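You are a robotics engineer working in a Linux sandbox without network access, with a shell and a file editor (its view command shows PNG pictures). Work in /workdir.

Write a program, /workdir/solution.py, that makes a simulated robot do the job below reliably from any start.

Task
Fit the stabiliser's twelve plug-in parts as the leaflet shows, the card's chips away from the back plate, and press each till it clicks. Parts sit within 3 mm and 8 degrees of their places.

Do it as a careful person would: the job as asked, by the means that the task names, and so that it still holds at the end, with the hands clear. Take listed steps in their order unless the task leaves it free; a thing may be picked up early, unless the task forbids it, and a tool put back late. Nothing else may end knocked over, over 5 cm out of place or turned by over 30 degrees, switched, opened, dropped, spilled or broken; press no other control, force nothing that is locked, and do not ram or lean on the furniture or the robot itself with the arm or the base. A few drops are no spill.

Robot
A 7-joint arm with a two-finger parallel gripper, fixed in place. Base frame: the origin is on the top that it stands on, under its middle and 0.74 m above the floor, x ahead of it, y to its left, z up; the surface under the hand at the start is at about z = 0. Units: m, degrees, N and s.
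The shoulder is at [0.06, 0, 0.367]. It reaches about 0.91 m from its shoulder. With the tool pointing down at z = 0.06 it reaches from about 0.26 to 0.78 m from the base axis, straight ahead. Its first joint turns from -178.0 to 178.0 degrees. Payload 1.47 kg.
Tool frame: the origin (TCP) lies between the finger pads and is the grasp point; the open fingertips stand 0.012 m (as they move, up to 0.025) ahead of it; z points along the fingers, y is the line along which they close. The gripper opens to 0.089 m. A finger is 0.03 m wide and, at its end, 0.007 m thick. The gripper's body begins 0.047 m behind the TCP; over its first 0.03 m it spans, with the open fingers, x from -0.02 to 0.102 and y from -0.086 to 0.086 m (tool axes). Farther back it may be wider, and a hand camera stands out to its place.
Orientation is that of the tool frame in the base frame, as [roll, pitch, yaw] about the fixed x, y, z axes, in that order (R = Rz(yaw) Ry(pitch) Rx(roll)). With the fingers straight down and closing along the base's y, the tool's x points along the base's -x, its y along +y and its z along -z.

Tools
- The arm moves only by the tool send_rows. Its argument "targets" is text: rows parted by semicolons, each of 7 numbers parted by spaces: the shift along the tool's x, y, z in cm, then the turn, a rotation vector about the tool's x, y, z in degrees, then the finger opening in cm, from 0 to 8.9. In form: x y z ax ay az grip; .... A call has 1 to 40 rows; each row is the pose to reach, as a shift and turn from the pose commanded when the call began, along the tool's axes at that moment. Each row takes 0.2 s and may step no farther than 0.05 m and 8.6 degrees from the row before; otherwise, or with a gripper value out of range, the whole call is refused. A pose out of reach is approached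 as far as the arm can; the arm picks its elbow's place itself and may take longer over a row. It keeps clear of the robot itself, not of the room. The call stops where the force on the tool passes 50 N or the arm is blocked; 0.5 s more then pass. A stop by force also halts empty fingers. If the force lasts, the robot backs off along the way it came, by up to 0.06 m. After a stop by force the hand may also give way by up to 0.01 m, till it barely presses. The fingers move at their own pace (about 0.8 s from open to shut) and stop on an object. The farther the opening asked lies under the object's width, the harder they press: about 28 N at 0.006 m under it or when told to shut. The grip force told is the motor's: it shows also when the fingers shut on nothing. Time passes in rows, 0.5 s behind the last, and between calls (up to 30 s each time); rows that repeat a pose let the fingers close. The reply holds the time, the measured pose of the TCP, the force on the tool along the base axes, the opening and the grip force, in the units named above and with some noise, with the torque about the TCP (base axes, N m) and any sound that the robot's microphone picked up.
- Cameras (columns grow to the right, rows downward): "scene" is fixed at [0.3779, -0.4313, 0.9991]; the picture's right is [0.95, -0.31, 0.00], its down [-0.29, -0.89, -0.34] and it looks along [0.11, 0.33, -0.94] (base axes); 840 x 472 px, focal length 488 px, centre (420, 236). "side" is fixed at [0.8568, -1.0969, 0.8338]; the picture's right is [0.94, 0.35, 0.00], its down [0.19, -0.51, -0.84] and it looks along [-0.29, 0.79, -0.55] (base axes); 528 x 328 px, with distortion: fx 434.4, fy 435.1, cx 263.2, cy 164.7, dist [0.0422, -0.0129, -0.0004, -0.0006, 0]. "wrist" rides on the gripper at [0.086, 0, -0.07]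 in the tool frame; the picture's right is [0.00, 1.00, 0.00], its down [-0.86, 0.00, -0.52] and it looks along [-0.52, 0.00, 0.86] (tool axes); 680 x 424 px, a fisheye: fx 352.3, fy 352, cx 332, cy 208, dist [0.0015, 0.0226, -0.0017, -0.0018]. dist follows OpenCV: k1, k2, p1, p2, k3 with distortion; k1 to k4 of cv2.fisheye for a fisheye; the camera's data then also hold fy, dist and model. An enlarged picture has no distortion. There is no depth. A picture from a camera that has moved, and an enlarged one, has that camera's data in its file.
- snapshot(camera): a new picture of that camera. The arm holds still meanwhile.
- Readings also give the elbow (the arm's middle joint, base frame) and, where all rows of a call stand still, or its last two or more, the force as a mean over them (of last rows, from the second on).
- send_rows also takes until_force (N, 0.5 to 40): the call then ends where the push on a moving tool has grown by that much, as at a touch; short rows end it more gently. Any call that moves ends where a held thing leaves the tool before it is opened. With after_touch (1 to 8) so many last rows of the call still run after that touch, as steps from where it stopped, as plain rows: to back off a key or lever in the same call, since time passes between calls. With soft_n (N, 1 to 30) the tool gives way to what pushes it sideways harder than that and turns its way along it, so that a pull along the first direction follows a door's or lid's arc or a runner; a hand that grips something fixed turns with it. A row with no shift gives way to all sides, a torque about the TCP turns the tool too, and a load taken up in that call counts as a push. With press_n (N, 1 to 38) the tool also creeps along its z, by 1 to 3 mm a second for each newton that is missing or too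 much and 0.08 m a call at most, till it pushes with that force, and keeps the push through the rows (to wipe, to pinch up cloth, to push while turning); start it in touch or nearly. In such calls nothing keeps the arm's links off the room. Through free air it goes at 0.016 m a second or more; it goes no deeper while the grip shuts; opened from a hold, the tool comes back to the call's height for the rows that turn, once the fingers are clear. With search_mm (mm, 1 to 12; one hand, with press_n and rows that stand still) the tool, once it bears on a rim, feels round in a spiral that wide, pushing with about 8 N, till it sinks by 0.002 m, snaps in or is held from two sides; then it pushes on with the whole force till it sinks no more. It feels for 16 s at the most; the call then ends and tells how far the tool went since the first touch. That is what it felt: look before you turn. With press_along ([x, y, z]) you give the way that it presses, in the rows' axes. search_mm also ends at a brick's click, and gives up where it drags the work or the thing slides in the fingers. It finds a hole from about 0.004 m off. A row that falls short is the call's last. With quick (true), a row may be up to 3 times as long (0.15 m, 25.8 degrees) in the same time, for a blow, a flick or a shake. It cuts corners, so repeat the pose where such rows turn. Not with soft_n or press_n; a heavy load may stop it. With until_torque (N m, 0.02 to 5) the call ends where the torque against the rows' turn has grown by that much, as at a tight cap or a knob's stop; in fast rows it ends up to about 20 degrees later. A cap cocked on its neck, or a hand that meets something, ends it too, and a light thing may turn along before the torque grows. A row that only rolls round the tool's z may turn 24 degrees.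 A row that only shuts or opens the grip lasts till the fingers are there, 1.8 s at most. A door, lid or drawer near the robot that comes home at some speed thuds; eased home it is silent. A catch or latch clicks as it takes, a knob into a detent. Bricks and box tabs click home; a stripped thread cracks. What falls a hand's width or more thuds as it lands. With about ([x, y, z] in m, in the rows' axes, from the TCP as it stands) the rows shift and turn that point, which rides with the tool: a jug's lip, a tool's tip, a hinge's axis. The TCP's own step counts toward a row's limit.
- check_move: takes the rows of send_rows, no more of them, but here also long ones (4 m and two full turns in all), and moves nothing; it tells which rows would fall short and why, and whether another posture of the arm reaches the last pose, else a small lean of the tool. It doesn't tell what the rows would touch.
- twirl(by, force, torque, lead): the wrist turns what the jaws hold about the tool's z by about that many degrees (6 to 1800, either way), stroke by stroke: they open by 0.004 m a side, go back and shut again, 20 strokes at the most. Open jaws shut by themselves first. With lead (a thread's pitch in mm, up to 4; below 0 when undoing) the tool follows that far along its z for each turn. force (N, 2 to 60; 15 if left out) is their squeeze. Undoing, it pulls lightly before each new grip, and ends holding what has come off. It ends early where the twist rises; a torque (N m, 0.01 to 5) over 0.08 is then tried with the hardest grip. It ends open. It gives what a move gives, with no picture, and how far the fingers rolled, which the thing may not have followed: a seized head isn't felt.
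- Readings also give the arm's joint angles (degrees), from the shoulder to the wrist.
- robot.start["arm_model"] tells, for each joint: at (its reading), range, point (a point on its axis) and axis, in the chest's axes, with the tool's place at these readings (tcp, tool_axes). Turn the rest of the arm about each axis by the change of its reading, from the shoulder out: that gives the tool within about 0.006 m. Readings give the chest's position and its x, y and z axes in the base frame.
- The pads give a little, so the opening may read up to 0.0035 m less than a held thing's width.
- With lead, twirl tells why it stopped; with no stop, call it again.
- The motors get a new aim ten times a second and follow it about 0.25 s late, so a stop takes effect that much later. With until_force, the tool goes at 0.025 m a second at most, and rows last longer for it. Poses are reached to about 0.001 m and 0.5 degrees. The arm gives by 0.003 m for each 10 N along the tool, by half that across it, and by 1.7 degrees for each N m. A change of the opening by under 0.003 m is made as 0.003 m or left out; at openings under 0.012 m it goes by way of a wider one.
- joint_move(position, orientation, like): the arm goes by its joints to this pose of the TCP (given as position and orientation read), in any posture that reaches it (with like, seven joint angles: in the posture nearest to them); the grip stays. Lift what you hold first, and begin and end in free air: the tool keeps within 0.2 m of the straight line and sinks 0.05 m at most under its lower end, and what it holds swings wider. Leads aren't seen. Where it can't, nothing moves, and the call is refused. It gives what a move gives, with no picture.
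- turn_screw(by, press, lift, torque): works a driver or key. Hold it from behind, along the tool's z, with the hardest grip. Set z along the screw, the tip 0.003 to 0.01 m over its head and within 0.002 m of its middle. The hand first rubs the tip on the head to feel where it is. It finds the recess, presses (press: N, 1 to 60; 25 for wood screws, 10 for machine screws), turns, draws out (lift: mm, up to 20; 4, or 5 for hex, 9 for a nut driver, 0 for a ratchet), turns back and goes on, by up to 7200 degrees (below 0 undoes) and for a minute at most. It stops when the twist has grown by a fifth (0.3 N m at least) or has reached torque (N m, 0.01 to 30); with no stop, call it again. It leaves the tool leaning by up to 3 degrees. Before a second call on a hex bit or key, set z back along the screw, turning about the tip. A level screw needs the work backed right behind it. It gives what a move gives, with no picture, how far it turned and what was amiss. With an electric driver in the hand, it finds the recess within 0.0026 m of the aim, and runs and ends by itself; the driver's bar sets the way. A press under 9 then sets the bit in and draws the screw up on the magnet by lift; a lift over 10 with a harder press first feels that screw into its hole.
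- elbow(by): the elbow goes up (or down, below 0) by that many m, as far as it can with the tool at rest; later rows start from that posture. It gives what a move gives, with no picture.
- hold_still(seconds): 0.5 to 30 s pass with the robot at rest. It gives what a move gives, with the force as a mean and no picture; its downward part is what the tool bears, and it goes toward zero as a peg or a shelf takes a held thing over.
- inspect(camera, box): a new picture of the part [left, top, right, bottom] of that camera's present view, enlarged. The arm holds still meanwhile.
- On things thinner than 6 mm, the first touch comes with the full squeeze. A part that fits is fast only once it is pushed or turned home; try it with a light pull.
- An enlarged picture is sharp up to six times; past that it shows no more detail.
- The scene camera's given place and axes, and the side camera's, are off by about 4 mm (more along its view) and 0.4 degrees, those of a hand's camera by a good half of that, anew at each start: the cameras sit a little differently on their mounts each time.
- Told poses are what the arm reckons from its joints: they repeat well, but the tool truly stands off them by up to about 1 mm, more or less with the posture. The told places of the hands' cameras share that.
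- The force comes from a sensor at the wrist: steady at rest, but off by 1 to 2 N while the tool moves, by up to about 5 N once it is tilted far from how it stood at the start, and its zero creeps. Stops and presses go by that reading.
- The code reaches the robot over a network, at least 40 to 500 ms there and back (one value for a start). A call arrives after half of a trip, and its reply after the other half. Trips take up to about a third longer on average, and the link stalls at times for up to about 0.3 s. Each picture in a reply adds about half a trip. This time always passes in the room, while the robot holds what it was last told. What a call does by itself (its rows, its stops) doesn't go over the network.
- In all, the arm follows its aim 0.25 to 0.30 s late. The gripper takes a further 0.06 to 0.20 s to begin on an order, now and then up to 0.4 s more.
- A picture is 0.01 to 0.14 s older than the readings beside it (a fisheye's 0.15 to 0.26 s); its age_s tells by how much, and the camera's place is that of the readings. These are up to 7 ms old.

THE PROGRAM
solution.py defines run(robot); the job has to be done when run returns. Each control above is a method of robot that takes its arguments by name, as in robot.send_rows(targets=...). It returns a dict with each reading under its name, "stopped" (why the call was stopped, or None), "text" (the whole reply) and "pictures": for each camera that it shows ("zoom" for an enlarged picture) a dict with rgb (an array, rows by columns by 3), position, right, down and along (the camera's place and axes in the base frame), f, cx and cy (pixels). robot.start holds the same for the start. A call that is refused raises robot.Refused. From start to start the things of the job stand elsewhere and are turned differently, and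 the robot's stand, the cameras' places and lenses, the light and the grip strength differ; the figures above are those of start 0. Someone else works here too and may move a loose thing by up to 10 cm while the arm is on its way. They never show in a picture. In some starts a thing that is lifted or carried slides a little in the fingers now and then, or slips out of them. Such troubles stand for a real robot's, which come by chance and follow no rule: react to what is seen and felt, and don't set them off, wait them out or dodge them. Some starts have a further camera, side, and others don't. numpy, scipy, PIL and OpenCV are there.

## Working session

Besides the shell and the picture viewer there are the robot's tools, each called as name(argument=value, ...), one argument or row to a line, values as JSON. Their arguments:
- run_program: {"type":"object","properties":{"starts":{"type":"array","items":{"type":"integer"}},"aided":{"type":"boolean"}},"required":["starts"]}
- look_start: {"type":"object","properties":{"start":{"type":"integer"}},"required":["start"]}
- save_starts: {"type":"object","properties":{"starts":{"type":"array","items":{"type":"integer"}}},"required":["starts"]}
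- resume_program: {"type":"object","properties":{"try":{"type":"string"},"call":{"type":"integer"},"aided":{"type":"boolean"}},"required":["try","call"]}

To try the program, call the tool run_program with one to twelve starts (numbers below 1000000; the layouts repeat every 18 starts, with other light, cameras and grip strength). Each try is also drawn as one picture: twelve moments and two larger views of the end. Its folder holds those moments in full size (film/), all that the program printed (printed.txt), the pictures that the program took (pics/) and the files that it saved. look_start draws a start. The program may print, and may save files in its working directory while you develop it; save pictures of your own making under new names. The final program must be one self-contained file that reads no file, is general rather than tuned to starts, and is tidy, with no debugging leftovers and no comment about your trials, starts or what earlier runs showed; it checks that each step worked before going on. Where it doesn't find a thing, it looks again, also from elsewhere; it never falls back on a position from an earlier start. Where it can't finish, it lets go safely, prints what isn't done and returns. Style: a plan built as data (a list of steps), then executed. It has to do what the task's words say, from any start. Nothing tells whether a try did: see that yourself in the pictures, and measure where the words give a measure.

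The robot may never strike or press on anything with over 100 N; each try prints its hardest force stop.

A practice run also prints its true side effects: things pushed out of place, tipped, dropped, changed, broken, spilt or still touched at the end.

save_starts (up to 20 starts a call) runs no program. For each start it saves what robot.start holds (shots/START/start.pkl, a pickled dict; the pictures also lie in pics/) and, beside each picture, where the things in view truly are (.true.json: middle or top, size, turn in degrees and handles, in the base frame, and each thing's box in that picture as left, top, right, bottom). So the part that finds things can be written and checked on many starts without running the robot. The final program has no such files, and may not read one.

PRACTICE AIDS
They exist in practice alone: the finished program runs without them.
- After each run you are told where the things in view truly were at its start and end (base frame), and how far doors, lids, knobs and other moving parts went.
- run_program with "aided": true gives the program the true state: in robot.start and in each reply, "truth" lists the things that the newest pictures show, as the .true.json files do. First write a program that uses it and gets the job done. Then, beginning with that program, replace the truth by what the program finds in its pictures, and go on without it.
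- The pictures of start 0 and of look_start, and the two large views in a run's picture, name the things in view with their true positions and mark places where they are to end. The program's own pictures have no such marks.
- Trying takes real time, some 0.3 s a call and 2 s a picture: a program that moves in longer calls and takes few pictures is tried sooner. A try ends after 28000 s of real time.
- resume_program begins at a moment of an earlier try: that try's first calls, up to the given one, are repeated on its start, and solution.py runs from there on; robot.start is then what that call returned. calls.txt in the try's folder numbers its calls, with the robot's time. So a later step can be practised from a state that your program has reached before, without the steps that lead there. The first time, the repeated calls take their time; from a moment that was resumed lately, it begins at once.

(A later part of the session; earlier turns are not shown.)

```bash
cd /workdir; ls; wc -l src/*.py; cat dev/build.sh dev/mk.sh dev/show.sh; cat src/80_grasps.py
```

```text
dev
pics
runs
shots
solution.py
src
start0
view
   71 src/10_geometry.py
   89 src/20_arm.py
   55 src/30_camera.py
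   42 src/31_colours.py
  115 src/32_solids.py
  171 src/35_models.py
  160 src/40_edges.py
   81 src/45_search.py
   70 src/50_room.py
  214 src/55_finding.py
  215 src/60_hand.py
   59 src/65_bench.py
  255 src/70_eyes.py
  206 src/80_grasps.py
  173 src/90_job.py
   30 src/99_run.py
 2006 total
#!/bin/bash
cd /workdir
if [ -n "$1" ]; then cat $(ls src/*.py | grep -v 99_) dev/devtools.py "$@" > solution.py; else cat src/*.py > solution.py; fi
python3 -c "import ast;ast.parse(open('solution.py').read())"
#!/bin/bash
# mk.sh [run_dir call [steps]] : spied build, optionally resuming from a checkpoint
cd /workdir
cat src/*.py dev/spy.py > solution.py
if [ -n "$1" ]; then echo "RESUME='/workdir/runs/$1/ck$2.pkl'; STEPS=${3:-99}" >> solution.py; ls runs/$1/ck$2.pkl; else echo "RESUME=None; STEPS=99" >> solution.py; fi
[ -n "$EXTRA" ] && cat $EXTRA >> solution.py
python3 -c "import ast;ast.parse(open('solution.py').read())"
#!/bin/bash
# show.sh RUN... : the logs' essentials, one line per part
for r in "$@"; do for d in /workdir/runs/$r*; do echo "== $(basename $d)"; python3 - $d/log.txt <<'P'
import sys,re
line='';name=None
for l in open(sys.argv[1]):
    l=l.rstrip();n=l[:4].strip();t=l[5:]
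    m=re.match(r'([A-Z ]+) real (\d+)',t)
    if m:
        if m.group(1)!=name: print(line);name=m.group(1);line=f'{n} {name.lower()}:'
        if name=='END': line+=' '+m.group(2)
    elif t.startswith(' move'): line+=' '+t.split()[1][:2].upper()+t.split()[3]
    elif t.startswith('   *'): line+=' snap' if 'snap' in t else ' ['+t[t.index(' w=')+3:].strip()+']' if 'stopped' in t or 'left' in t else ' p'
    elif t.startswith(' press home'): line+=' tip'
    elif t.startswith((' flip',' glide')): line+=' F' if 'flip ok' in t else f' ({n} {t[:13].strip()})'
    elif t.startswith('SAID Not done'): pass
    elif t.startswith('SAID'): line+=f' <{n} {t[5:].split(": ")[-1]}>'
    elif 'False' in t: line+=f' ({n} {t.split()[0]} no)'
    elif t.startswith((' survey',' sweep')): line+=' '+t.replace('; missing []','').strip()
    elif t.startswith('REFUSED'): line+=f' ({n} refused)'
    elif t.startswith(' swing'): line+=f' ({n} swing off)'
    elif t.startswith(' in hand'):
        v=[float(x) for g in re.findall(r'\[([^\]]*)\]',t) for x in g.split()]
        if max(map(abs,v))>2: line+=f' ({n}{t})'
    elif 'Error' in l or 'limit' in l: line+=' !! '+l
print(line)
P
done; done

# --------------------------------------------------------------------------- choosing a grasp

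HOVER = 45      # how far over a grasp the tool comes and goes


@functools.lru_cache(None)
def grasps(part, axis):
    """Tool poses, in the part's frame, that close on it along an axis, and how poor each hold is."""
    width = part.widths[axis]
    points, normals, _, areas = part.body.surface(1.2)
    along = points[:, axis] - (width / 2 if axis == 2 else 0)
    face = (np.abs(along + width / 2) < 0.35) & (normals[:, axis] < -0.9)
    proud = np.abs(along) > width / 2 + 0.5
    middle = np.array([0, 0, width / 2 if axis == 2 else np.average(points[face, 2], weights=areas[face])])
    closing = (turn(Z, 90), np.eye(4), turn(X, 90))[axis]
    side, depth = (a.reshape(-1, 1) for a in np.meshgrid(np.arange(-20, 21, 4), np.arange(-14, 20)))

    def under_pad(local, margin):
        across, behind = np.abs(local[:, 0] - side), depth - local[:, 2]
        return (across < PAD_WIDTH / 2 + margin) & (behind > -margin) & (behind < PAD_LENGTH + margin)

    tools, costs = [], []
    for yaw, lean in itertools.product((0, 180), range(-180, 180, 5)):
        frame = shift(*middle) @ closing @ turn(Z, yaw) @ turn(Y, lean) @ DOWN
        local = apply(inv(frame), points)
        touched = under_pad(local[face], -1) * areas[face]
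        share = np.minimum(touched.sum(1) / min(areas[face].sum(), 160), 1)
        patch = touched @ points[face] / np.maximum(touched.sum(1, keepdims=True), 1e-9)
        off_middle = np.linalg.norm(np.delete(patch - middle, axis, 1), axis=1)
        cost = 2.5 * (1 - share) + 30 * np.maximum(0.25 - share, 0) + off_middle / 12
        cost += np.abs(side[:, 0]) / 16 + np.maximum(depth[:, 0] - 10, 0) / 10
        for i in np.flatnonzero((share > 0.08) & ~under_pad(local[proud], 5).any(1)):
            tools.append(frame @ shift(side[i, 0], 0, depth[i, 0] - tip(width)))
            costs.append(cost[i])
    return np.array(tools), np.array(costs)


@dataclass
class Move:
    """One way of taking a part from where it lies to somewhere else."""
    cost: float
    width: float
    spin: np.ndarray        # the part's pose is first turned by this
    grasp: np.ndarray       # the tool in the part's frame
    target: np.ndarray      # the part's pose at the end
    take_opening: float
    leave_opening: float
    kind: str = ""


class Planner:
    """Picks the next move for a part: into its socket if a grasp allows that, else a step towards it."""
    SPACINGS = ((16, 3, 0.0), (10, 2, 0.5), (6, 1, 1.3))    # opening to spare, margin beside it, cost

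    def __init__(self, arm, bench):
        self.arm, self.bench = arm, bench
        self.last_move = None
        self.shunned = []       # tool poses that have led to trouble

    @staticmethod
    def plausible(tools, width):
        """Which tool poses keep the gripper off a bare table."""
        rise = tools[..., 2, :]
        lowest = rise[..., 3] + tip(width) * rise[..., 2] - PAD_WIDTH / 2 * np.abs(rise[..., 0])
        return (np.abs(rise[..., 1]) < 0.6) & (rise[..., 0] > -0.67) & (rise[..., 2] < -0.35) & (lowest > 0)

    def rate(self, poses, tools, width, room, extras=0.0):
        """For each grasp: its least cost among the part's poses, that pose's index and the opening."""
        placings = (poses[:, None] @ tools).reshape(-1, 4, 4)
        cost, opening = np.full(len(placings), np.inf), np.zeros(len(placings))
        left = np.flatnonzero(self.plausible(placings, width))
        for spare, margin, price in self.SPACINGS:
            if len(left):
                gap = room.gap(placings[left], (width, width + spare), margin, stride=15)
                if (gap > 0.7).any():
                    gap[gap > 0.7] = room.gap(placings[left[gap > 0.7]], (width, width + spare), margin)
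                price = np.where(gap > 0.7, price + 0.4 * np.maximum(3 - gap, 0), np.inf)
                better = price < cost[left]
                cost[left[better]], opening[left[better]] = price[better], width + spare
                left = left[gap < 2]
        free = np.flatnonzero(np.isfinite(cost))
        if len(free):
            kinds = np.round(placings[free, :3] * [20, 20, 20, 0.02]).reshape(len(free), -1)
            _, first, kind = np.unique(kinds, axis=0, return_index=True, return_inverse=True)
            joints, strain = self.arm.solve(shift(z=HOVER) @ placings[free[first]])
            joints, reached = self.arm.follow(placings[free[first]], joints, rounds=6)
            possible = reached & (room.arm_gap(self.arm, joints) > 10)
            cost[free] += np.where(possible, strain / 2, np.inf)[kind.ravel()]
        for tool in self.shunned:
            cost += 1.5 * ((np.linalg.norm(placings[:, :3, 3] - tool[:3, 3], axis=1) < 15)
                           & ((placings[:, :3, :3] * tool[:3, :3]).sum((1, 2)) > 2.9))
        cost, opening = cost.reshape(len(poses), -1) + np.reshape(extras, (-1, 1)), opening.reshape(len(poses), -1)
        which = cost.argmin(0)
        return cost.min(0), which, opening[which, np.arange(len(tools))]

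    def best(self, part, start, targets, room, bound, extras=0.0, lean_limit=180):
        """The cheapest move from the start to any of the targets, if there is one below the bound."""
        choice, extras = None, np.broadcast_to(extras, len(targets))
        for axis, width in part.widths.items():
            tools, cost = grasps(part, axis)
            starts = levelled(part, start) @ part.spins
            starts, level = starts[most_level(starts, axis)], np.abs(targets[:, 2, axis]) < 0.05
            if axis == part.axis:   # rolling it comes to the same as leaning the tool
                starts, level = starts[:1], level & (np.abs(targets[:, 2, 2]) > 0.999)
            if not level.any():
                continue
            ends, least = targets[level], extras[level].min()
            at_end = ends[:, None] @ tools
            lean = np.degrees(np.arccos(np.clip(-at_end[..., 2, 2], -1, 1))).min(0)
            cost = cost + lean / min(lean_limit, 90)
            use = self.plausible(starts[:, None] @ tools, width).any(0) & self.plausible(at_end, width).any(0)
            order = np.flatnonzero(use & (lean < lean_limit))
            order = order[np.argsort(cost[order])]
            for batch in np.array_split(order, len(order) // 100 + 1):
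                if not len(batch) or cost[batch[0]] + least + 0.3 > bound:
                    break
                take, spin, take_opening = self.rate(starts, tools[batch], width, room)
                total = cost[batch] + take
                hopeful = np.flatnonzero(total + least < bound)
                if len(hopeful):
                    leave, end, leave_opening = self.rate(ends, tools[batch[hopeful]], width, room, extras[level])
                    k = (total[hopeful] + leave).argmin()
                    i = hopeful[k]
                    if total[i] + leave[k] < bound:
                        bound = total[i] + leave[k]
                        choice = Move(bound, width, inv(start) @ starts[spin[i]], tools[batch[i]],
                                      ends[end[k]], take_opening[i], leave_opening[k])
        return choice

    def work_spot(self, part):
        """A free place on the table in front of the job board, at a handy reach."""
        spots = np.array([self.bench.at(x, y, 0) for x in range(-240, 241, 40) for y in (-250, -290)])
        cost = np.abs(np.linalg.norm(spots, axis=1) - 500)
        for other in self.bench.parts:
            if other is not part and other.pose is not None:
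                cost += 10 * np.maximum(120 - np.linalg.norm(spots - other.place, axis=1), 0)
        return spots[cost.argmin()]

    def set_down(self, part, attitudes):
        """Poses of the part at the work spot; the attitudes' x points away from the robot."""
        spot = self.work_spot(part)
        poses = shift(*spot) @ turn(Z, heading(spot)) @ np.array(attitudes)
        poses[:, :2, 3] += spot[:2] - place_all(poses, part.body.middle[None])[:, 0, :2]
        poses[:, 2, 3] -= place_all(poses, part.body.points)[..., 2].min(1)
        return poses

    def learn(self, failed):
        """Take note that a move has failed, at the given tool pose if that may be to blame."""
        self.last_move = None
        if failed is not None:
            self.shunned.append(failed)

    def next_move(self, part):
        room = self.bench.room(part)
        choice = None

        def consider(kind, targets, detour, **options):
            nonlocal choice
            detour += 6 * (kind != "seat" and self.last_move in ((part, kind), (part, "upright")))
            move = self.best(part, part.pose, targets, room, (choice.cost if choice else 40) - detour, **options)
            if move:
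                choice = replace(move, cost=move.cost + detour, kind=kind)

        def all_round(rests):
            return self.set_down(part, [turn(Z, yaw) @ rest for rest in rests for yaw in range(0, 360, 30)])

        seats, upright = self.bench.chassis @ part.seat @ part.spins, all_round([np.eye(4)])
        consider("seat", seats, 0, lean_limit=12)
        consider("seat", shift(z=4.5) @ seats, 1.5, lean_limit=12)
        consider("upright", upright, 5)
        consider("upright", all_round(tipped(part.body, np.eye(4))), 7.5)
        if not choice or choice.cost > 12.5:
            for rest in distinct(part, [turn(Y, -90) @ turn(Z, roll) for roll in (0, 90, 180, 270)], 15):
                onward = [self.best(part, T, upright, room, 6) for T in all_round([rest])]
                onward = [move.cost if move else 10 for move in onward]
                consider("lying", all_round([rest]), 10, extras=onward)
                consider("lying", all_round(tipped(part.body, rest)), 12.5, extras=onward * 4)
        if not choice:
            consider("moved", all_round([turn(X, 180)]), 15)
        if not choice:
            raise Trouble("the fingers cannot get at it")
        self.last_move = part, choice.kind
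        return choice


def tipped(body, rest):
    """Four attitudes, each tipped a little, from which a body falls back to the given one."""
    points = apply(rest, body.points - body.middle)
    foot = points[points[:, 2] < points[:, 2].min() + 0.3]
    return [turn(np.cross(Z, way), min(0.4 * np.degrees(np.arctan2((foot @ way).max(), -foot[0, 2])), 20)) @ rest
            for way in (X, -X, Y, -Y)]


def levelled(part, T):
    """A part's pose; a round one is rolled so that its y is level."""
    if part.axis is None or abs(T[2, part.axis]) > 0.95:
        return T
    rolls = T @ np.array([turn(np.eye(3)[part.axis], roll) for roll in np.arange(0, 180, 0.25)])
    return rolls[np.abs(rolls[:, 2, 1]).argmin()]


def most_level(poses, axis):
    """In which of the poses the axis is nearest to level."""
    slopes = np.abs(poses[:, 2, axis])
    return slopes < slopes.min() + 0.05
```

```bash
cd /workdir; cat src/90_job.py src/99_run.py
```

```text
# --------------------------------------------------------------------------- handling the parts


def over(tool, height):
    """The tool drawn back, as nearly upward as lets the fingers slide off what is between them."""
    closing = tool[:3, 1]
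    return shift(*height * unit(Z - closing[2] * closing)) @ tool


class Fitter:
    """Moves the parts from where they lie into their sockets."""

    def __init__(self, robot, parts):
        self.hand = Hand(robot)
        self.bench = Bench(parts)
        self.eyes = Eyes(self.hand, self.bench)
        self.planner = Planner(self.hand.arm, self.bench)
        self.held = None    # the pose, in the tool's frame, of the part between the fingers

    def fit(self, part):
        """Get a part into its socket, with as many new holds and new tries as that takes."""
        troubles = []
        part.fitted, self.planner.shunned = False, []
        for _ in range(24):
            tool = None
            try:
                if len(troubles) > 1 and troubles[-1] == troubles[-2]:
                    self.eyes.survey()
                self.eyes.locate(part)
                if self.bench.in_mouth(part):
                    return self.press_home(part)
                move = self.planner.next_move(part)
                tool = part.pose @ move.spin @ move.grasp
                self.pick(part, move)
                tool = move.target @ move.grasp
                if move.kind == "seat":
                    return self.insert(part, move)
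                self.put_down(part, move.target, move.leave_opening)
            except (Trouble, self.hand.robot.Refused) as trouble:
                print(f"{part.name}: {trouble}")
                troubles.append(str(trouble))
                self.planner.learn(None if isinstance(trouble, Dropped) else tool)
                self.let_go(part)
                if troubles.count(troubles[-1]) > 4:
                    raise
        raise Trouble("no hold on it suits its socket")

    def pick(self, part, move):
        hand = self.hand
        hand.travel(over(part.pose @ move.spin @ move.grasp, HOVER), self.bench.room(), move.take_opening)
        self.eyes.glance(part)
        tool = part.pose @ move.spin @ move.grasp
        hand.line(over(tool, 30), pace=10)
        if not hand.line(over(tool, 2), pace=4, until_force=5):
            raise Trouble("the fingers met something on their way down")
        hand.home_in(over(tool, 2))
        short = hand.aim @ inv(hand.pose)
        hand.through([short @ over(tool, height) for height in (1.3, 0.6, 0, 0)], until_force=3)
        hand.fingers(0)
        off = untwist(inv(hand.pose) @ tool)
        if not -min(3.8, move.width - 0.6) < hand.opening - move.width < 1.5:
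            raise Trouble("the fingers did not close on it")
        self.held = twist(off * [1, 0, 1, 0, 1, 0]) @ inv(move.grasp)
        part.pose = None
        hand.line(over(hand.aim, 25), pace=6)

    def carry(self, part, target):
        self.hand.travel(target @ inv(self.held), self.bench.room(), load=apply(self.held, cloud(part.body, 4)))

    def height(self, seat):
        """How far the held part stands over a pose."""
        return (self.hand.pose @ self.held)[2, 3] - seat[2, 3]

    def release(self, part, opening):
        part.pose = self.hand.pose @ self.held
        self.held = None
        self.hand.fingers(opening)
        self.hand.line(over(self.hand.aim, HOVER), pace=10)

    def put_down(self, part, target, opening):
        hand = self.hand
        self.carry(part, shift(z=20) @ target)
        tool = target @ inv(self.held)
        hand.through([shift(z=z) @ tool for z in (*range(17, 2, -3), *np.arange(3, -8, -0.4))], until_force=2.5)
        self.release(part, opening)

    def insert(self, part, move):
        hand = self.hand
        spin = pose((inv(self.bench.chassis @ part.seat) @ move.target)[:3, :3])
        clicks = hand.clicks
        for _ in range(2):
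            self.carry(part, shift(z=part.travel + 14) @ self.bench.chassis @ part.seat @ spin)
            self.held = self.eyes.in_hand(part, self.held)
            seat = self.eyes.socket(part, self.held) @ part.seat @ spin
            mouth = shift(z=part.travel + 3) @ seat @ inv(self.held)
            if hand.line(mouth, pace=4, until_force=5):
                hand.home_in(mouth)
            self.push_in(part, seat)
            if hand.clicks > clicks or self.height(seat) < part.travel - 2:
                break
            hand.line(shift(z=12) @ hand.aim, pace=4)
        else:
            raise Trouble("it does not go into its socket")
        self.release(part, move.leave_opening)
        if hand.clicks == clicks:
            return self.press_home(part)
        self.confirm(part)

    def push_in(self, part, seat):
        """Lower the held part into its socket and press, until it clicks or goes no deeper."""
        hand, clicks = self.hand, self.hand.clicks
        hand.line(shift(z=-part.travel - 7) @ hand.aim, pace=1.5, until_force=9)
        for on_rim in (self.height(seat) > part.travel - 2, True):
            if on_rim and hand.clicks == clicks:
                hand.feel_in(24)
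            if hand.clicks == clicks:
                hand.press(26)
            if hand.clicks > clicks or self.height(seat) < 2.5 or on_rim:
                return

    def press_home(self, part):
        """Press a part that stands in its socket's mouth down with the shut fingertips."""
        hand, bench = self.hand, self.bench
        top = apply(part.seat, part.body.middle + Z * (part.body.high - part.body.middle))
        tools = np.array([bench.chassis @ shift(*top) @ turn(Z, yaw) @ DOWN @ shift(z=-tip(0))
                          for yaw in range(0, 360, 45)])
        room = bench.room(part)
        cost = self.planner.rate(np.eye(4)[None], tools, 0, room)[0]
        if not np.isfinite(cost.min()):
            raise Trouble("the fingertips cannot get at it")
        tool = tools[cost.argmin()]
        clicks = hand.clicks
        hand.travel(shift(z=part.travel + 20) @ tool, bench.room(), grip=0)
        hand.line(tool, pace=2, until_force=3)
        hand.press(34)
        height = hand.pose[2, 3] - tool[2, 3]
        hand.line(shift(z=HOVER) @ hand.aim, pace=10)
        hand.fingers(60)
        if hand.clicks == clicks and abs(height) > 1.3:
            raise Trouble("it does not click home")
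        self.confirm(part)

    def confirm(self, part):
        part.pose = self.bench.chassis @ part.seat
        if not self.eyes.seated(part):
            raise Trouble("it is not seen in its place")
        part.fitted = True

    def let_go(self, part):
        """After trouble: put down what the fingers still hold, and draw them back."""
        hand = self.hand
        if self.held is not None and hand.opening > 0.6:
            with contextlib.suppress(Trouble):
                hand.line(shift(z=25) @ hand.aim, pace=6)
                attitudes = [turn(Z, yaw) @ pose((hand.pose @ self.held)[:3, :3]) for yaw in range(0, 360, 30)]
                targets = self.planner.set_down(part, attitudes)
                effort = self.eyes.effort(shift(z=80) @ targets @ inv(self.held), self.bench.room())
                return self.put_down(part, targets[effort.argmin()], hand.opening + 12)
        with contextlib.suppress(Trouble):
            if self.held is not None and hand.opening > 0.6:
                hand.line(shift(z=-hand.aim[2, 3]) @ hand.aim, pace=4, until_force=3)
                self.release(part, hand.opening + 6)
        self.held = None
        with contextlib.suppress(Trouble):
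            hand.fingers(hand.opening + 6)
            hand.line(over(hand.aim, max(110 - hand.aim[2, 3], 10)), pace=10)

    def check(self):
        """See that every part still sits in its place, and fit again any that does not."""
        for part in self.eyes.missing():
            self.fit(part)



# --------------------------------------------------------------------------- the job


def make_plan(fitter, parts):
    """The job as a list of steps: what each is called, and the action that does it."""
    return [
        ("find the stabiliser", fitter.eyes.calibrate),
        ("look over the loose parts", fitter.eyes.survey),
        *((f"fit the {part.name}", functools.partial(fitter.fit, part)) for part in parts),
        ("check the finished board", fitter.check),
        ("take the hand clear", fitter.eyes.park),
    ]


def run(robot):
    parts = leaflet_parts()
    fitter = Fitter(robot, parts)
    plan = make_plan(fitter, parts)
    for number, (name, action) in enumerate(plan):
        try:
            action()
        except (Trouble, robot.Refused) as trouble:
            print(f"Could not {name}: {trouble}.")
            print("Not done:", "; ".join(name for name, _ in plan[number:]))
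            with contextlib.suppress(Trouble, robot.Refused):
                fitter.hand.line(shift(z=max(250 - fitter.hand.aim[2, 3], 0)) @ fitter.hand.aim)
            return
    print("All twelve parts are fitted.")
```

```bash
cd /workdir; cat src/10_geometry.py src/20_arm.py src/50_room.py src/60_hand.py
```

```text
"""Fit the stabiliser's twelve plug-in parts in the order of its leaflet.

Lengths are millimetres, angles degrees, poses 4x4 matrices.
"""
import contextlib
import functools
import itertools
from dataclasses import dataclass, replace

import cv2
import numpy as np
from scipy.ndimage import gaussian_filter1d
from scipy.spatial import ConvexHull
from scipy.spatial.transform import Rotation

# --------------------------------------------------------------------------- geometry

X, Y, Z = np.eye(3)


def pose(rotation=np.eye(3), position=(0, 0, 0)):
    T = np.eye(4)
    T[:3, :3], T[:3, 3] = rotation, position
    return T


def shift(x=0.0, y=0.0, z=0.0):
    return pose(position=(x, y, z))


def turn(axis, angle):
    return pose(Rotation.from_rotvec(np.multiply(axis, angle), degrees=True).as_matrix())


def inv(T):
    return np.linalg.inv(T)


def apply(T, points):
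    return np.asarray(points, float) @ T[:3, :3].T + T[:3, 3]


def unit(v):
    return v / np.maximum(np.linalg.norm(v, axis=-1, keepdims=True), 1e-12)


def twist(v):
    """Pose from a shift (v[:3]) and a rotation vector (v[3:])."""
    return pose(Rotation.from_rotvec(v[3:], degrees=True).as_matrix(), v[:3])


def untwist(T):
    return np.r_[T[:3, 3], Rotation.from_matrix(T[:3, :3]).as_rotvec(degrees=True)]


def apart(A, B):
    """Distance and angle between two poses."""
    v = untwist(inv(A) @ B)
    return np.linalg.norm(v[:3]), np.linalg.norm(v[3:])


def heading(v):
    return np.degrees(np.arctan2(v[..., 1], v[..., 0]))


def wrap(angle, period=360):
    return (angle + period / 2) % period - period / 2



DOWN = turn(X, 180)     # the tool pointing straight down

# --------------------------------------------------------------------------- the arm


class Arm:
    """Kinematics, built from the robot's own description of its joints."""

    def __init__(self, start):
        model = start["arm_model"]
        chest = pose(np.array(start["chest axes"]).T, np.array(start["chest position"]) * 1000)
        self.points = apply(chest, np.array(model["point"]) * 1000)
        self.axes = unit(np.array(model["axis"]) @ chest[:3, :3].T)
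        axes = Rotation.from_matrix(np.array(model["tool_axes"]).T).as_matrix()
        self.tool = chest @ pose(axes, np.array(model["tcp"]) * 1000)
        self.at = np.array(model["at"])
        self.low, self.high = np.array(model["range"]).T
        self.shoulder = self.points[1]

    def forward(self, q):
        """Tool poses, joint points and joint axes for rows of joint angles."""
        q = np.atleast_2d(q)
        R, p = np.tile(np.eye(3), (len(q), 1, 1)), np.zeros((len(q), 3))
        points, axes = [], []
        for j, angle in enumerate(np.radians(q - self.at).T):
            points.append(R @ self.points[j] + p)
            axes.append(R @ self.axes[j])
            K = np.cross(np.eye(3), self.axes[j])
            s, c = np.sin(angle)[:, None, None], np.cos(angle)[:, None, None]
            R = R @ (np.eye(3) + s * K + (1 - c) * (K @ K))
            p = points[-1] - R @ self.points[j]
        T = np.tile(np.eye(4), (len(q), 1, 1))
        T[:, :3, :3], T[:, :3, 3] = R, p
        return T @ self.tool, np.stack(points, 1), np.stack(axes, 1)

    def follow(self, targets, q, rounds=25, tidy=0.0):
        """Joint angles near q that reach the targets, and whether they do."""
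        q = np.array(np.broadcast_to(q, (len(targets), 7)), float)
        for left in range(rounds, -1, -1):
            T, points, axes = self.forward(q)
            spin = Rotation.from_matrix(targets[:, :3, :3] @ T[:, :3, :3].transpose(0, 2, 1))
            error = np.hstack([(targets - T)[:, :3, 3] / 300, spin.as_rotvec()])
            if not left:
                break
            J = np.dstack([np.cross(axes, T[:, None, :3, 3] - points) / 300, axes])
            P = J @ np.linalg.inv(J.transpose(0, 2, 1) @ J + 1e-3 * np.eye(6))
            wish = np.radians(np.clip(q, self.low + 30, self.high - 30) - q) * 2
            wish[:, 2] -= np.radians(q[:, 2])
            wish *= tidy if left > 5 else 0
            error = error - (wish[:, None] @ J)[:, 0]
            step = np.degrees((P @ error[..., None])[..., 0] + wish)
            step /= np.maximum(1, np.abs(step).max(1, keepdims=True) / 25)
            q = np.clip(q + step, self.low + 6, self.high - 6)
            q[:, 3] = np.maximum(q[:, 3], 34)
        return q, np.abs(error).max(1) < 1e-3

    def solve(self, targets):
        """An elbow-up posture for each target, and how awkward it is (inf: out of reach)."""
        q, strain = self.solve_from(targets, 60)
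        awkward = np.flatnonzero(strain > 1.5)
        if len(awkward):    # the wrist may bend the other way
            other, its_strain = self.solve_from(targets[awkward], -50)
            better = its_strain < strain[awkward]
            q[awkward[better]], strain[awkward[better]] = other[better], its_strain[better]
        return q, strain

    def solve_from(self, targets, wrist_bend):
        wrist = targets[:, :3, 3] - 250 * targets[:, :3, 2] - self.shoulder
        q = np.tile([0.0, 20, 0, 100, 0, wrist_bend, 0], (len(targets), 1))
        q[:, 0] = heading(wrist)
        seeded = self.forward(q)[0]
        relative = seeded[:, :3, :3].transpose(0, 2, 1) @ targets[:, :3, :3]
        roll = relative[:, 1, 0] - relative[:, 0, 1], relative[:, 0, 0] + relative[:, 1, 1]
        q[:, 6] = np.clip(np.degrees(np.arctan2(*roll)), -160, 160)
        q, reached = self.follow(targets, q, tidy=0.4)
        near_limit = np.maximum(0, 25 - np.minimum(q - self.low, self.high - q)).sum(1)
        strain = near_limit / 10 + np.abs(q[:, 2]) / 30 + np.maximum(0, 50 - q[:, 3]) / 10
        strain += np.maximum(0, 20 - np.abs(q[:, 5])) / 10 + np.maximum(0, np.abs(q[:, 4]) - 70) / 40
        return q, np.where(reached & (np.abs(q[:, 2]) < 50), strain, np.inf)

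    def balls(self, q):
        """Centres of balls (radius ARM_RADIUS) that fill the arm from the elbow to the wrist."""
        points = self.forward(q)[1]
        elbow, wrist, flange = points[:, 3], points[:, 4], points[:, 6]
        forearm = [elbow + (wrist - elbow) * t for t in np.linspace(0, 1, 6)]
        return np.stack(forearm + [(wrist + flange) / 2], 1)


ARM_RADIUS = 70


# --------------------------------------------------------------------------- clearance


def cloud(body, spacing):
    """Points that cover the faces and edges of a body."""
    lines = [np.linspace(a, b, int(np.linalg.norm(b - a) / spacing) + 2) for a, b in body.edges]
    points = np.vstack([*lines, body.surface(spacing * 1.5)[0]])
    return points[np.unique(np.round(points / spacing * 1.5), axis=0, return_index=True)[1]]


@functools.lru_cache(None)
def gripper_clouds(narrow, wide):
    """The gripper's pads, finely, and the rest of it, coarsely."""
    pads, links = fingers(narrow, wide)
    return cloud(pads, 2.5), np.vstack([cloud(links, 10), cloud(HAND, 12)])


def place_all(poses, points):
    return points.astype(np.float32) @ poses[:, :3, :3].transpose(0, 2, 1).astype(np.float32) \
        + poses[:, None, :3, 3].astype(np.float32)


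class Room:
    """The height of whatever stands at each square millimetre around the chassis."""
    CORNER, SIZE = np.array([-700, -500]), np.array([1400, 950])

    def __init__(self, chassis, things, heights=None):
        self.chassis, self.widened = chassis, {}
        self.heights = np.zeros(self.SIZE, np.float32) if heights is None else heights.copy()
        for body, T in things:
            for solid in body.solids:
                self.draw(solid.moved(shift(*-self.CORNER) @ inv(chassis) @ T))

    def plus(self, things):
        return Room(self.chassis, things, self.heights)

    def draw(self, solid):
        low = np.clip(np.floor(solid.points[:, :2].min(0)), 0, self.SIZE - 1).astype(int)
        high = np.clip(np.ceil(solid.points[:, :2].max(0)), 0, self.SIZE - 1).astype(int) + 1
        x, y = np.mgrid[low[0]:high[0], low[1]:high[1]]
        inside = np.zeros(x.shape, np.uint8)
        corners = np.round(solid.points[:, 1::-1] - low[::-1]).astype(np.int32)
        cv2.fillConvexPoly(inside, cv2.convexHull(corners), 1)
        top = np.full(x.shape, solid.points[:, 2].max())
        for a, b, c, d in solid.planes[solid.planes[:, 2] > 0.3]:
            top = np.minimum(top, -(a * x + b * y + d) / c)
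        self.heights[x, y] = np.maximum(self.heights[x, y], top * inside)

    def headroom(self, points, margin):
        """Height of points over all that lies within `margin` of them sideways."""
        if margin not in self.widened:
            disc = cv2.getStructuringElement(cv2.MORPH_ELLIPSE if 1 < margin < 8 else cv2.MORPH_RECT,
                                             (2 * margin + 1,) * 2)
            self.widened[margin] = cv2.dilate(self.heights, disc)
        back = inv(self.chassis).astype(np.float32)
        local = points @ back[:3, :3].T + back[:3, 3]
        cell = np.clip(np.rint(local[..., :2]).astype(np.int32) - self.CORNER, 0, self.SIZE - 1)
        return local[..., 2] - self.widened[margin][cell[..., 0], cell[..., 1]]

    def gap(self, tools, openings, margin=1, stride=1):
        """How far the gripper could sink from each pose, keeping `margin` from things beside it."""
        pads, rest = (points[::stride] for points in gripper_clouds(*map(round, openings)))
        gaps = [np.minimum(self.headroom(place_all(some, pads), margin).min(1),
                           self.headroom(place_all(some, rest), margin + 7).min(1) - 3)
                for some in np.array_split(tools, len(tools) // 500 + 1)]
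        return np.concatenate(gaps)

    def arm_gap(self, arm, joints):
        return self.headroom(arm.balls(joints), ARM_RADIUS).min(1) - ARM_RADIUS

# --------------------------------------------------------------------------- driving the robot


class Trouble(Exception):
    """A step did not go as it should; it may be tried again."""


class FellShort(Trouble):
    """The arm has not got where it was sent."""


class Dropped(Trouble):
    """The fingers have lost what they held."""


def in_rows(way, pace=25.0):
    """Evenly spaced poses along a way, at most `pace` mm and 6.5 degrees apart."""
    legs = [untwist(inv(A) @ B) for A, B in zip(way, way[1:])]
    lengths = [max(np.linalg.norm(v[:3]) / pace, np.linalg.norm(v[3:]) / 6.5, 1e-6) for v in legs]
    marks = np.cumsum([0] + lengths)
    stops = np.interp(np.linspace(0, marks[-1], int(marks[-1]) + 2)[1:-1], marks, range(len(way)))
    return [way[int(s)] @ twist(legs[int(s)] * (s % 1)) for s in stops] + [way[-1]]


class Hand:
    """The robot's controls in base-frame poses, with the latest readings."""

    def __init__(self, robot):
        self.robot, start = robot, robot.start
        self.arm = Arm(start)
        self.lenses = start["pictures"]
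        self.clicks = 0
        self.note(start)
        self.told_mount = inv(self.pose) @ camera_pose(self.lenses["wrist"])
        self.camera_error = {name: np.eye(4) for name in self.lenses}
        self.gains = {name: np.ones(3) for name in self.lenses}
        self.aim, self.grip = self.pose, self.opening

    @property
    def mount(self):
        return self.told_mount @ self.camera_error["wrist"]

    def note(self, reply):
        spin = Rotation.from_euler("xyz", reply["orientation"], degrees=True)
        self.pose = pose(spin.as_matrix(), np.array(reply["position"]) * 1000)
        self.joints = np.array(reply["joint angles"])
        self.force = np.array(reply["wrist_force"])
        self.opening, self.squeeze = reply["width"] * 1000, reply["grip_force"]
        self.stopped = reply["stopped"]
        self.clicks += any(sound in str(reply.get("heard")) for sound in ("snap", "click"))
        if "left the tool" in str(self.stopped):
            self.aim = self.pose
            raise Dropped("it slipped out of the fingers")

    def send(self, poses, grip=None, **options):
        """One call of rows through the given poses."""
        self.grip = self.grip if grip is None else float(np.clip(grip, 0, 89))
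        steps = [untwist(inv(self.aim) @ T) * [.1, .1, .1, 1, 1, 1] for T in poses]
        rows = ";".join(" ".join(f"{v:.4f}" for v in (*step, self.grip / 10)) for step in steps)
        self.note(self.robot.send_rows(targets=rows, **options))
        distance, angle = apart(poses[-1], self.pose)
        loaded = self.stopped or "press_n" in options or distance > 2 or angle > 1.5
        self.aim = self.pose if loaded else poses[-1] @ twist(0.2 * untwist(inv(poses[-1]) @ self.pose))

    def through(self, rows, grip=None, **options):
        """Rows, in as few calls as they allow; True if nothing stopped them."""
        while rows:
            near = itertools.takewhile(lambda T: apart(self.aim, T)[1] < 120, rows[:40])
            count = max(len(list(near)), 1)
            self.send(rows[:count], grip, **options)
            if self.stopped:
                return False
            distance, angle = apart(self.pose, rows[count - 1])
            if distance > 8 or angle > 5:
                raise FellShort("the arm fell short of its aim")
            rows = rows[count:] and in_rows([self.aim, rows[count]], 45) + rows[count + 1:]
        return True

    def line(self, target, grip=None, pace=25.0, **options):
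        return self.through(in_rows([self.aim, target], pace), grip, **options)

    def travel(self, target, room, grip=None, load=None):
        """Go to the target by a way that clears the room, and rest there; load: points that ride along."""
        openings = sorted((self.opening, self.opening if grip is None else grip))
        lowest = gripper_clouds(*map(round, openings))[0] if load is None else load

        def clearance(q):
            tools = self.arm.forward(q)[0]
            points = place_all(tools, lowest)
            gaps = [room.gap(tools, openings, 12), room.arm_gap(self.arm, q), room.headroom(points, 12).min(1)]
            if apart(tools[0], tools[-1])[0] > 120:     # something may have been put down unseen
                gaps.append(points[..., 2].min(1) - (55 if load is None else 28))
            return np.min(gaps, 0)

        (joints,), (strain,) = self.arm.solve(target[None])
        if not np.isfinite(strain):
            raise Trouble("the arm does not reach there")
        q = np.linspace(self.joints, joints, int(np.abs(joints - self.joints).max() / 1.5) + 2)
        straight = np.flatnonzero(np.abs(q[:, 5]) < 15)
        if len(straight) and 0 < straight[0] and straight[-1] < len(q) - 1:    # pass that in the arm's plane
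            q[:, 4] = np.interp(range(len(q)), [0, *straight[[0, -1]], len(q) - 1], [q[0, 4], 0, 0, q[-1, 4]])
        try:
            self.glide(target, q, clearance(q), grip, 40 if load is None else 25)
            if np.abs(joints - self.joints).max() > 25:
                self.swing(target, joints, clearance, grip)
        except FellShort:
            if not self.swing(target, joints, clearance, grip):
                raise
        self.settle()

    def glide(self, target, q, gap, grip, pace):
        """Follow in rows the way that the joint angles q make, lifted wherever the gap under it is small."""
        if gap.min() < -300:
            raise Trouble("there is no free way there")
        path = self.arm.forward(q)[0]
        path[0], path[-1] = self.aim, target
        along = np.cumsum([0] + [max(d, 2 * a) for d, a in map(apart, path[:-1], path[1:])])
        beyond = np.maximum(np.abs(along[:, None] - along) - 15, 0)
        path[:, 2, 3] = np.maximum(path[:, 2, 3], np.where(
            gap < 14, path[:, 2, 3] + 14 - gap - 0.6 * beyond, -np.inf).max(1))
        if apart(self.aim, path[0])[0] > 1:
            self.go(in_rows([self.aim, path[0]]))
        rows = in_rows([self.aim, *path[1:]], pace)
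        if apart(path[-1], target)[0] > 1:
            rows += [path[-1]] + in_rows([path[-1], target], 15)
        self.go(rows + [target], grip)

    def swing(self, target, joints, clearance, grip):
        """Go by the joints, in which rows let the posture stray, as high as need be; False if that cannot be."""
        for rise in (0, 40, 90, 160):
            ends = shift(z=rise) @ np.array([self.aim, target])
            q, reached = self.arm.follow(ends, [self.joints, joints])
            if reached.all() and clearance(np.linspace(*q, 60)).min() > 10:
                if rise or grip not in (None, self.grip):
                    self.go(in_rows([self.aim, ends[0]]), grip)
                angles = Rotation.from_matrix(ends[1, :3, :3]).as_euler("xyz", degrees=True)
                try:
                    self.note(self.robot.joint_move(position=(ends[1, :3, 3] / 1000).tolist(),
                                                    orientation=angles.tolist(), like=q[1].tolist()))
                except self.robot.Refused:
                    if rise:
                        self.go(in_rows([self.aim, shift(z=-rise) @ ends[0]], 15))
                    return False
                self.aim = self.pose if self.stopped else ends[1]
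                if self.stopped:
                    raise Trouble(f"the arm was stopped on its way: {self.stopped}")
                if rise:
                    self.go(in_rows([self.aim, target], 15))
                return True
        return False

    def go(self, rows, grip=None):
        if not self.through(rows, grip):
            raise Trouble(f"the arm was stopped on its way: {self.stopped}")

    def home_in(self, target):
        """Take out what the arm has fallen short of a pose nearby."""
        for _ in range(2):
            distance, angle = apart(self.pose, target)
            if distance < 0.5 and angle < 0.4:
                break
            self.send([self.aim @ inv(self.pose) @ target] * 2)

    def fingers(self, opening):
        self.send([self.aim] * 2, opening)

    def push(self, way, force, rows, **options):
        self.send([self.aim] * rows, press_n=force, press_along=(unit(way) @ self.aim[:3, :3]).tolist(), **options)

    def ease_off(self):
        """Give way to whatever load is left on the tool."""
        for _ in range(3):
            if np.linalg.norm(self.force) > 5:
                self.push(-self.force, 1, 5)

    def press(self, force):
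        """Push down with that force, then ease off. The aim leans inwards, as the arm gives outwards."""
        way = -Z - 0.4 * unit(self.aim[:3, 3] * [1, 1, 0])
        self.push(way, force, 8)
        self.push(way, 1, 5)
        self.ease_off()

    def feel_in(self, force):
        """Feel round on a rim for the hole, and push the held part into it."""
        self.push(-Z, force, 8, search_mm=4)
        self.ease_off()

    def settle(self):
        self.note(self.robot.hold_still(seconds=0.5))

    def look(self, points=None, camera="wrist"):
        """An enlarged picture that holds the given points."""
        lens, error = self.lenses[camera], self.camera_error[camera]
        low, high = np.zeros(2), np.array(lens["rgb"].shape[1::-1])
        if points is not None:
            place = self.pose @ self.mount if camera == "wrist" else camera_pose(lens) @ error
            pixels = raw_pixels(lens, place, points)
            middle = (pixels.min(0) + pixels.max(0)) / 2
            half = np.maximum(np.ptp(pixels, axis=0) / 2, 40)
            low, high = np.maximum(middle - half, low), np.minimum(middle + half, high)
        if (high - low).min() < 20:
            raise Trouble("the place is out of the camera's view")
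        picture = self.robot.inspect(camera=camera, box=[int(v) for v in (*low, *high)])["pictures"]["zoom"]
        view = View(balanced(picture["rgb"], self.gains[camera]), camera_pose(picture) @ error, picture["f"],
                    np.array([picture["cx"], picture["cy"]]))
        view.robot = [(body, self.pose) for body in fingers(*[round(self.opening)] * 2)]
        if camera == "wrist":
            view.tool = pose((view.pose @ inv(self.mount))[:3, :3], self.pose[:3, 3])
            view.pose = view.tool @ self.mount
        else:
            joints = self.arm.forward(self.joints)[1][0]
            view.robot += [(HAND, self.pose)] + [(ARM_PIECE, shift(*point)) for a, b in zip(joints, joints[1:])
                                                 for point in np.linspace(a, b, 4)]
        return view
```

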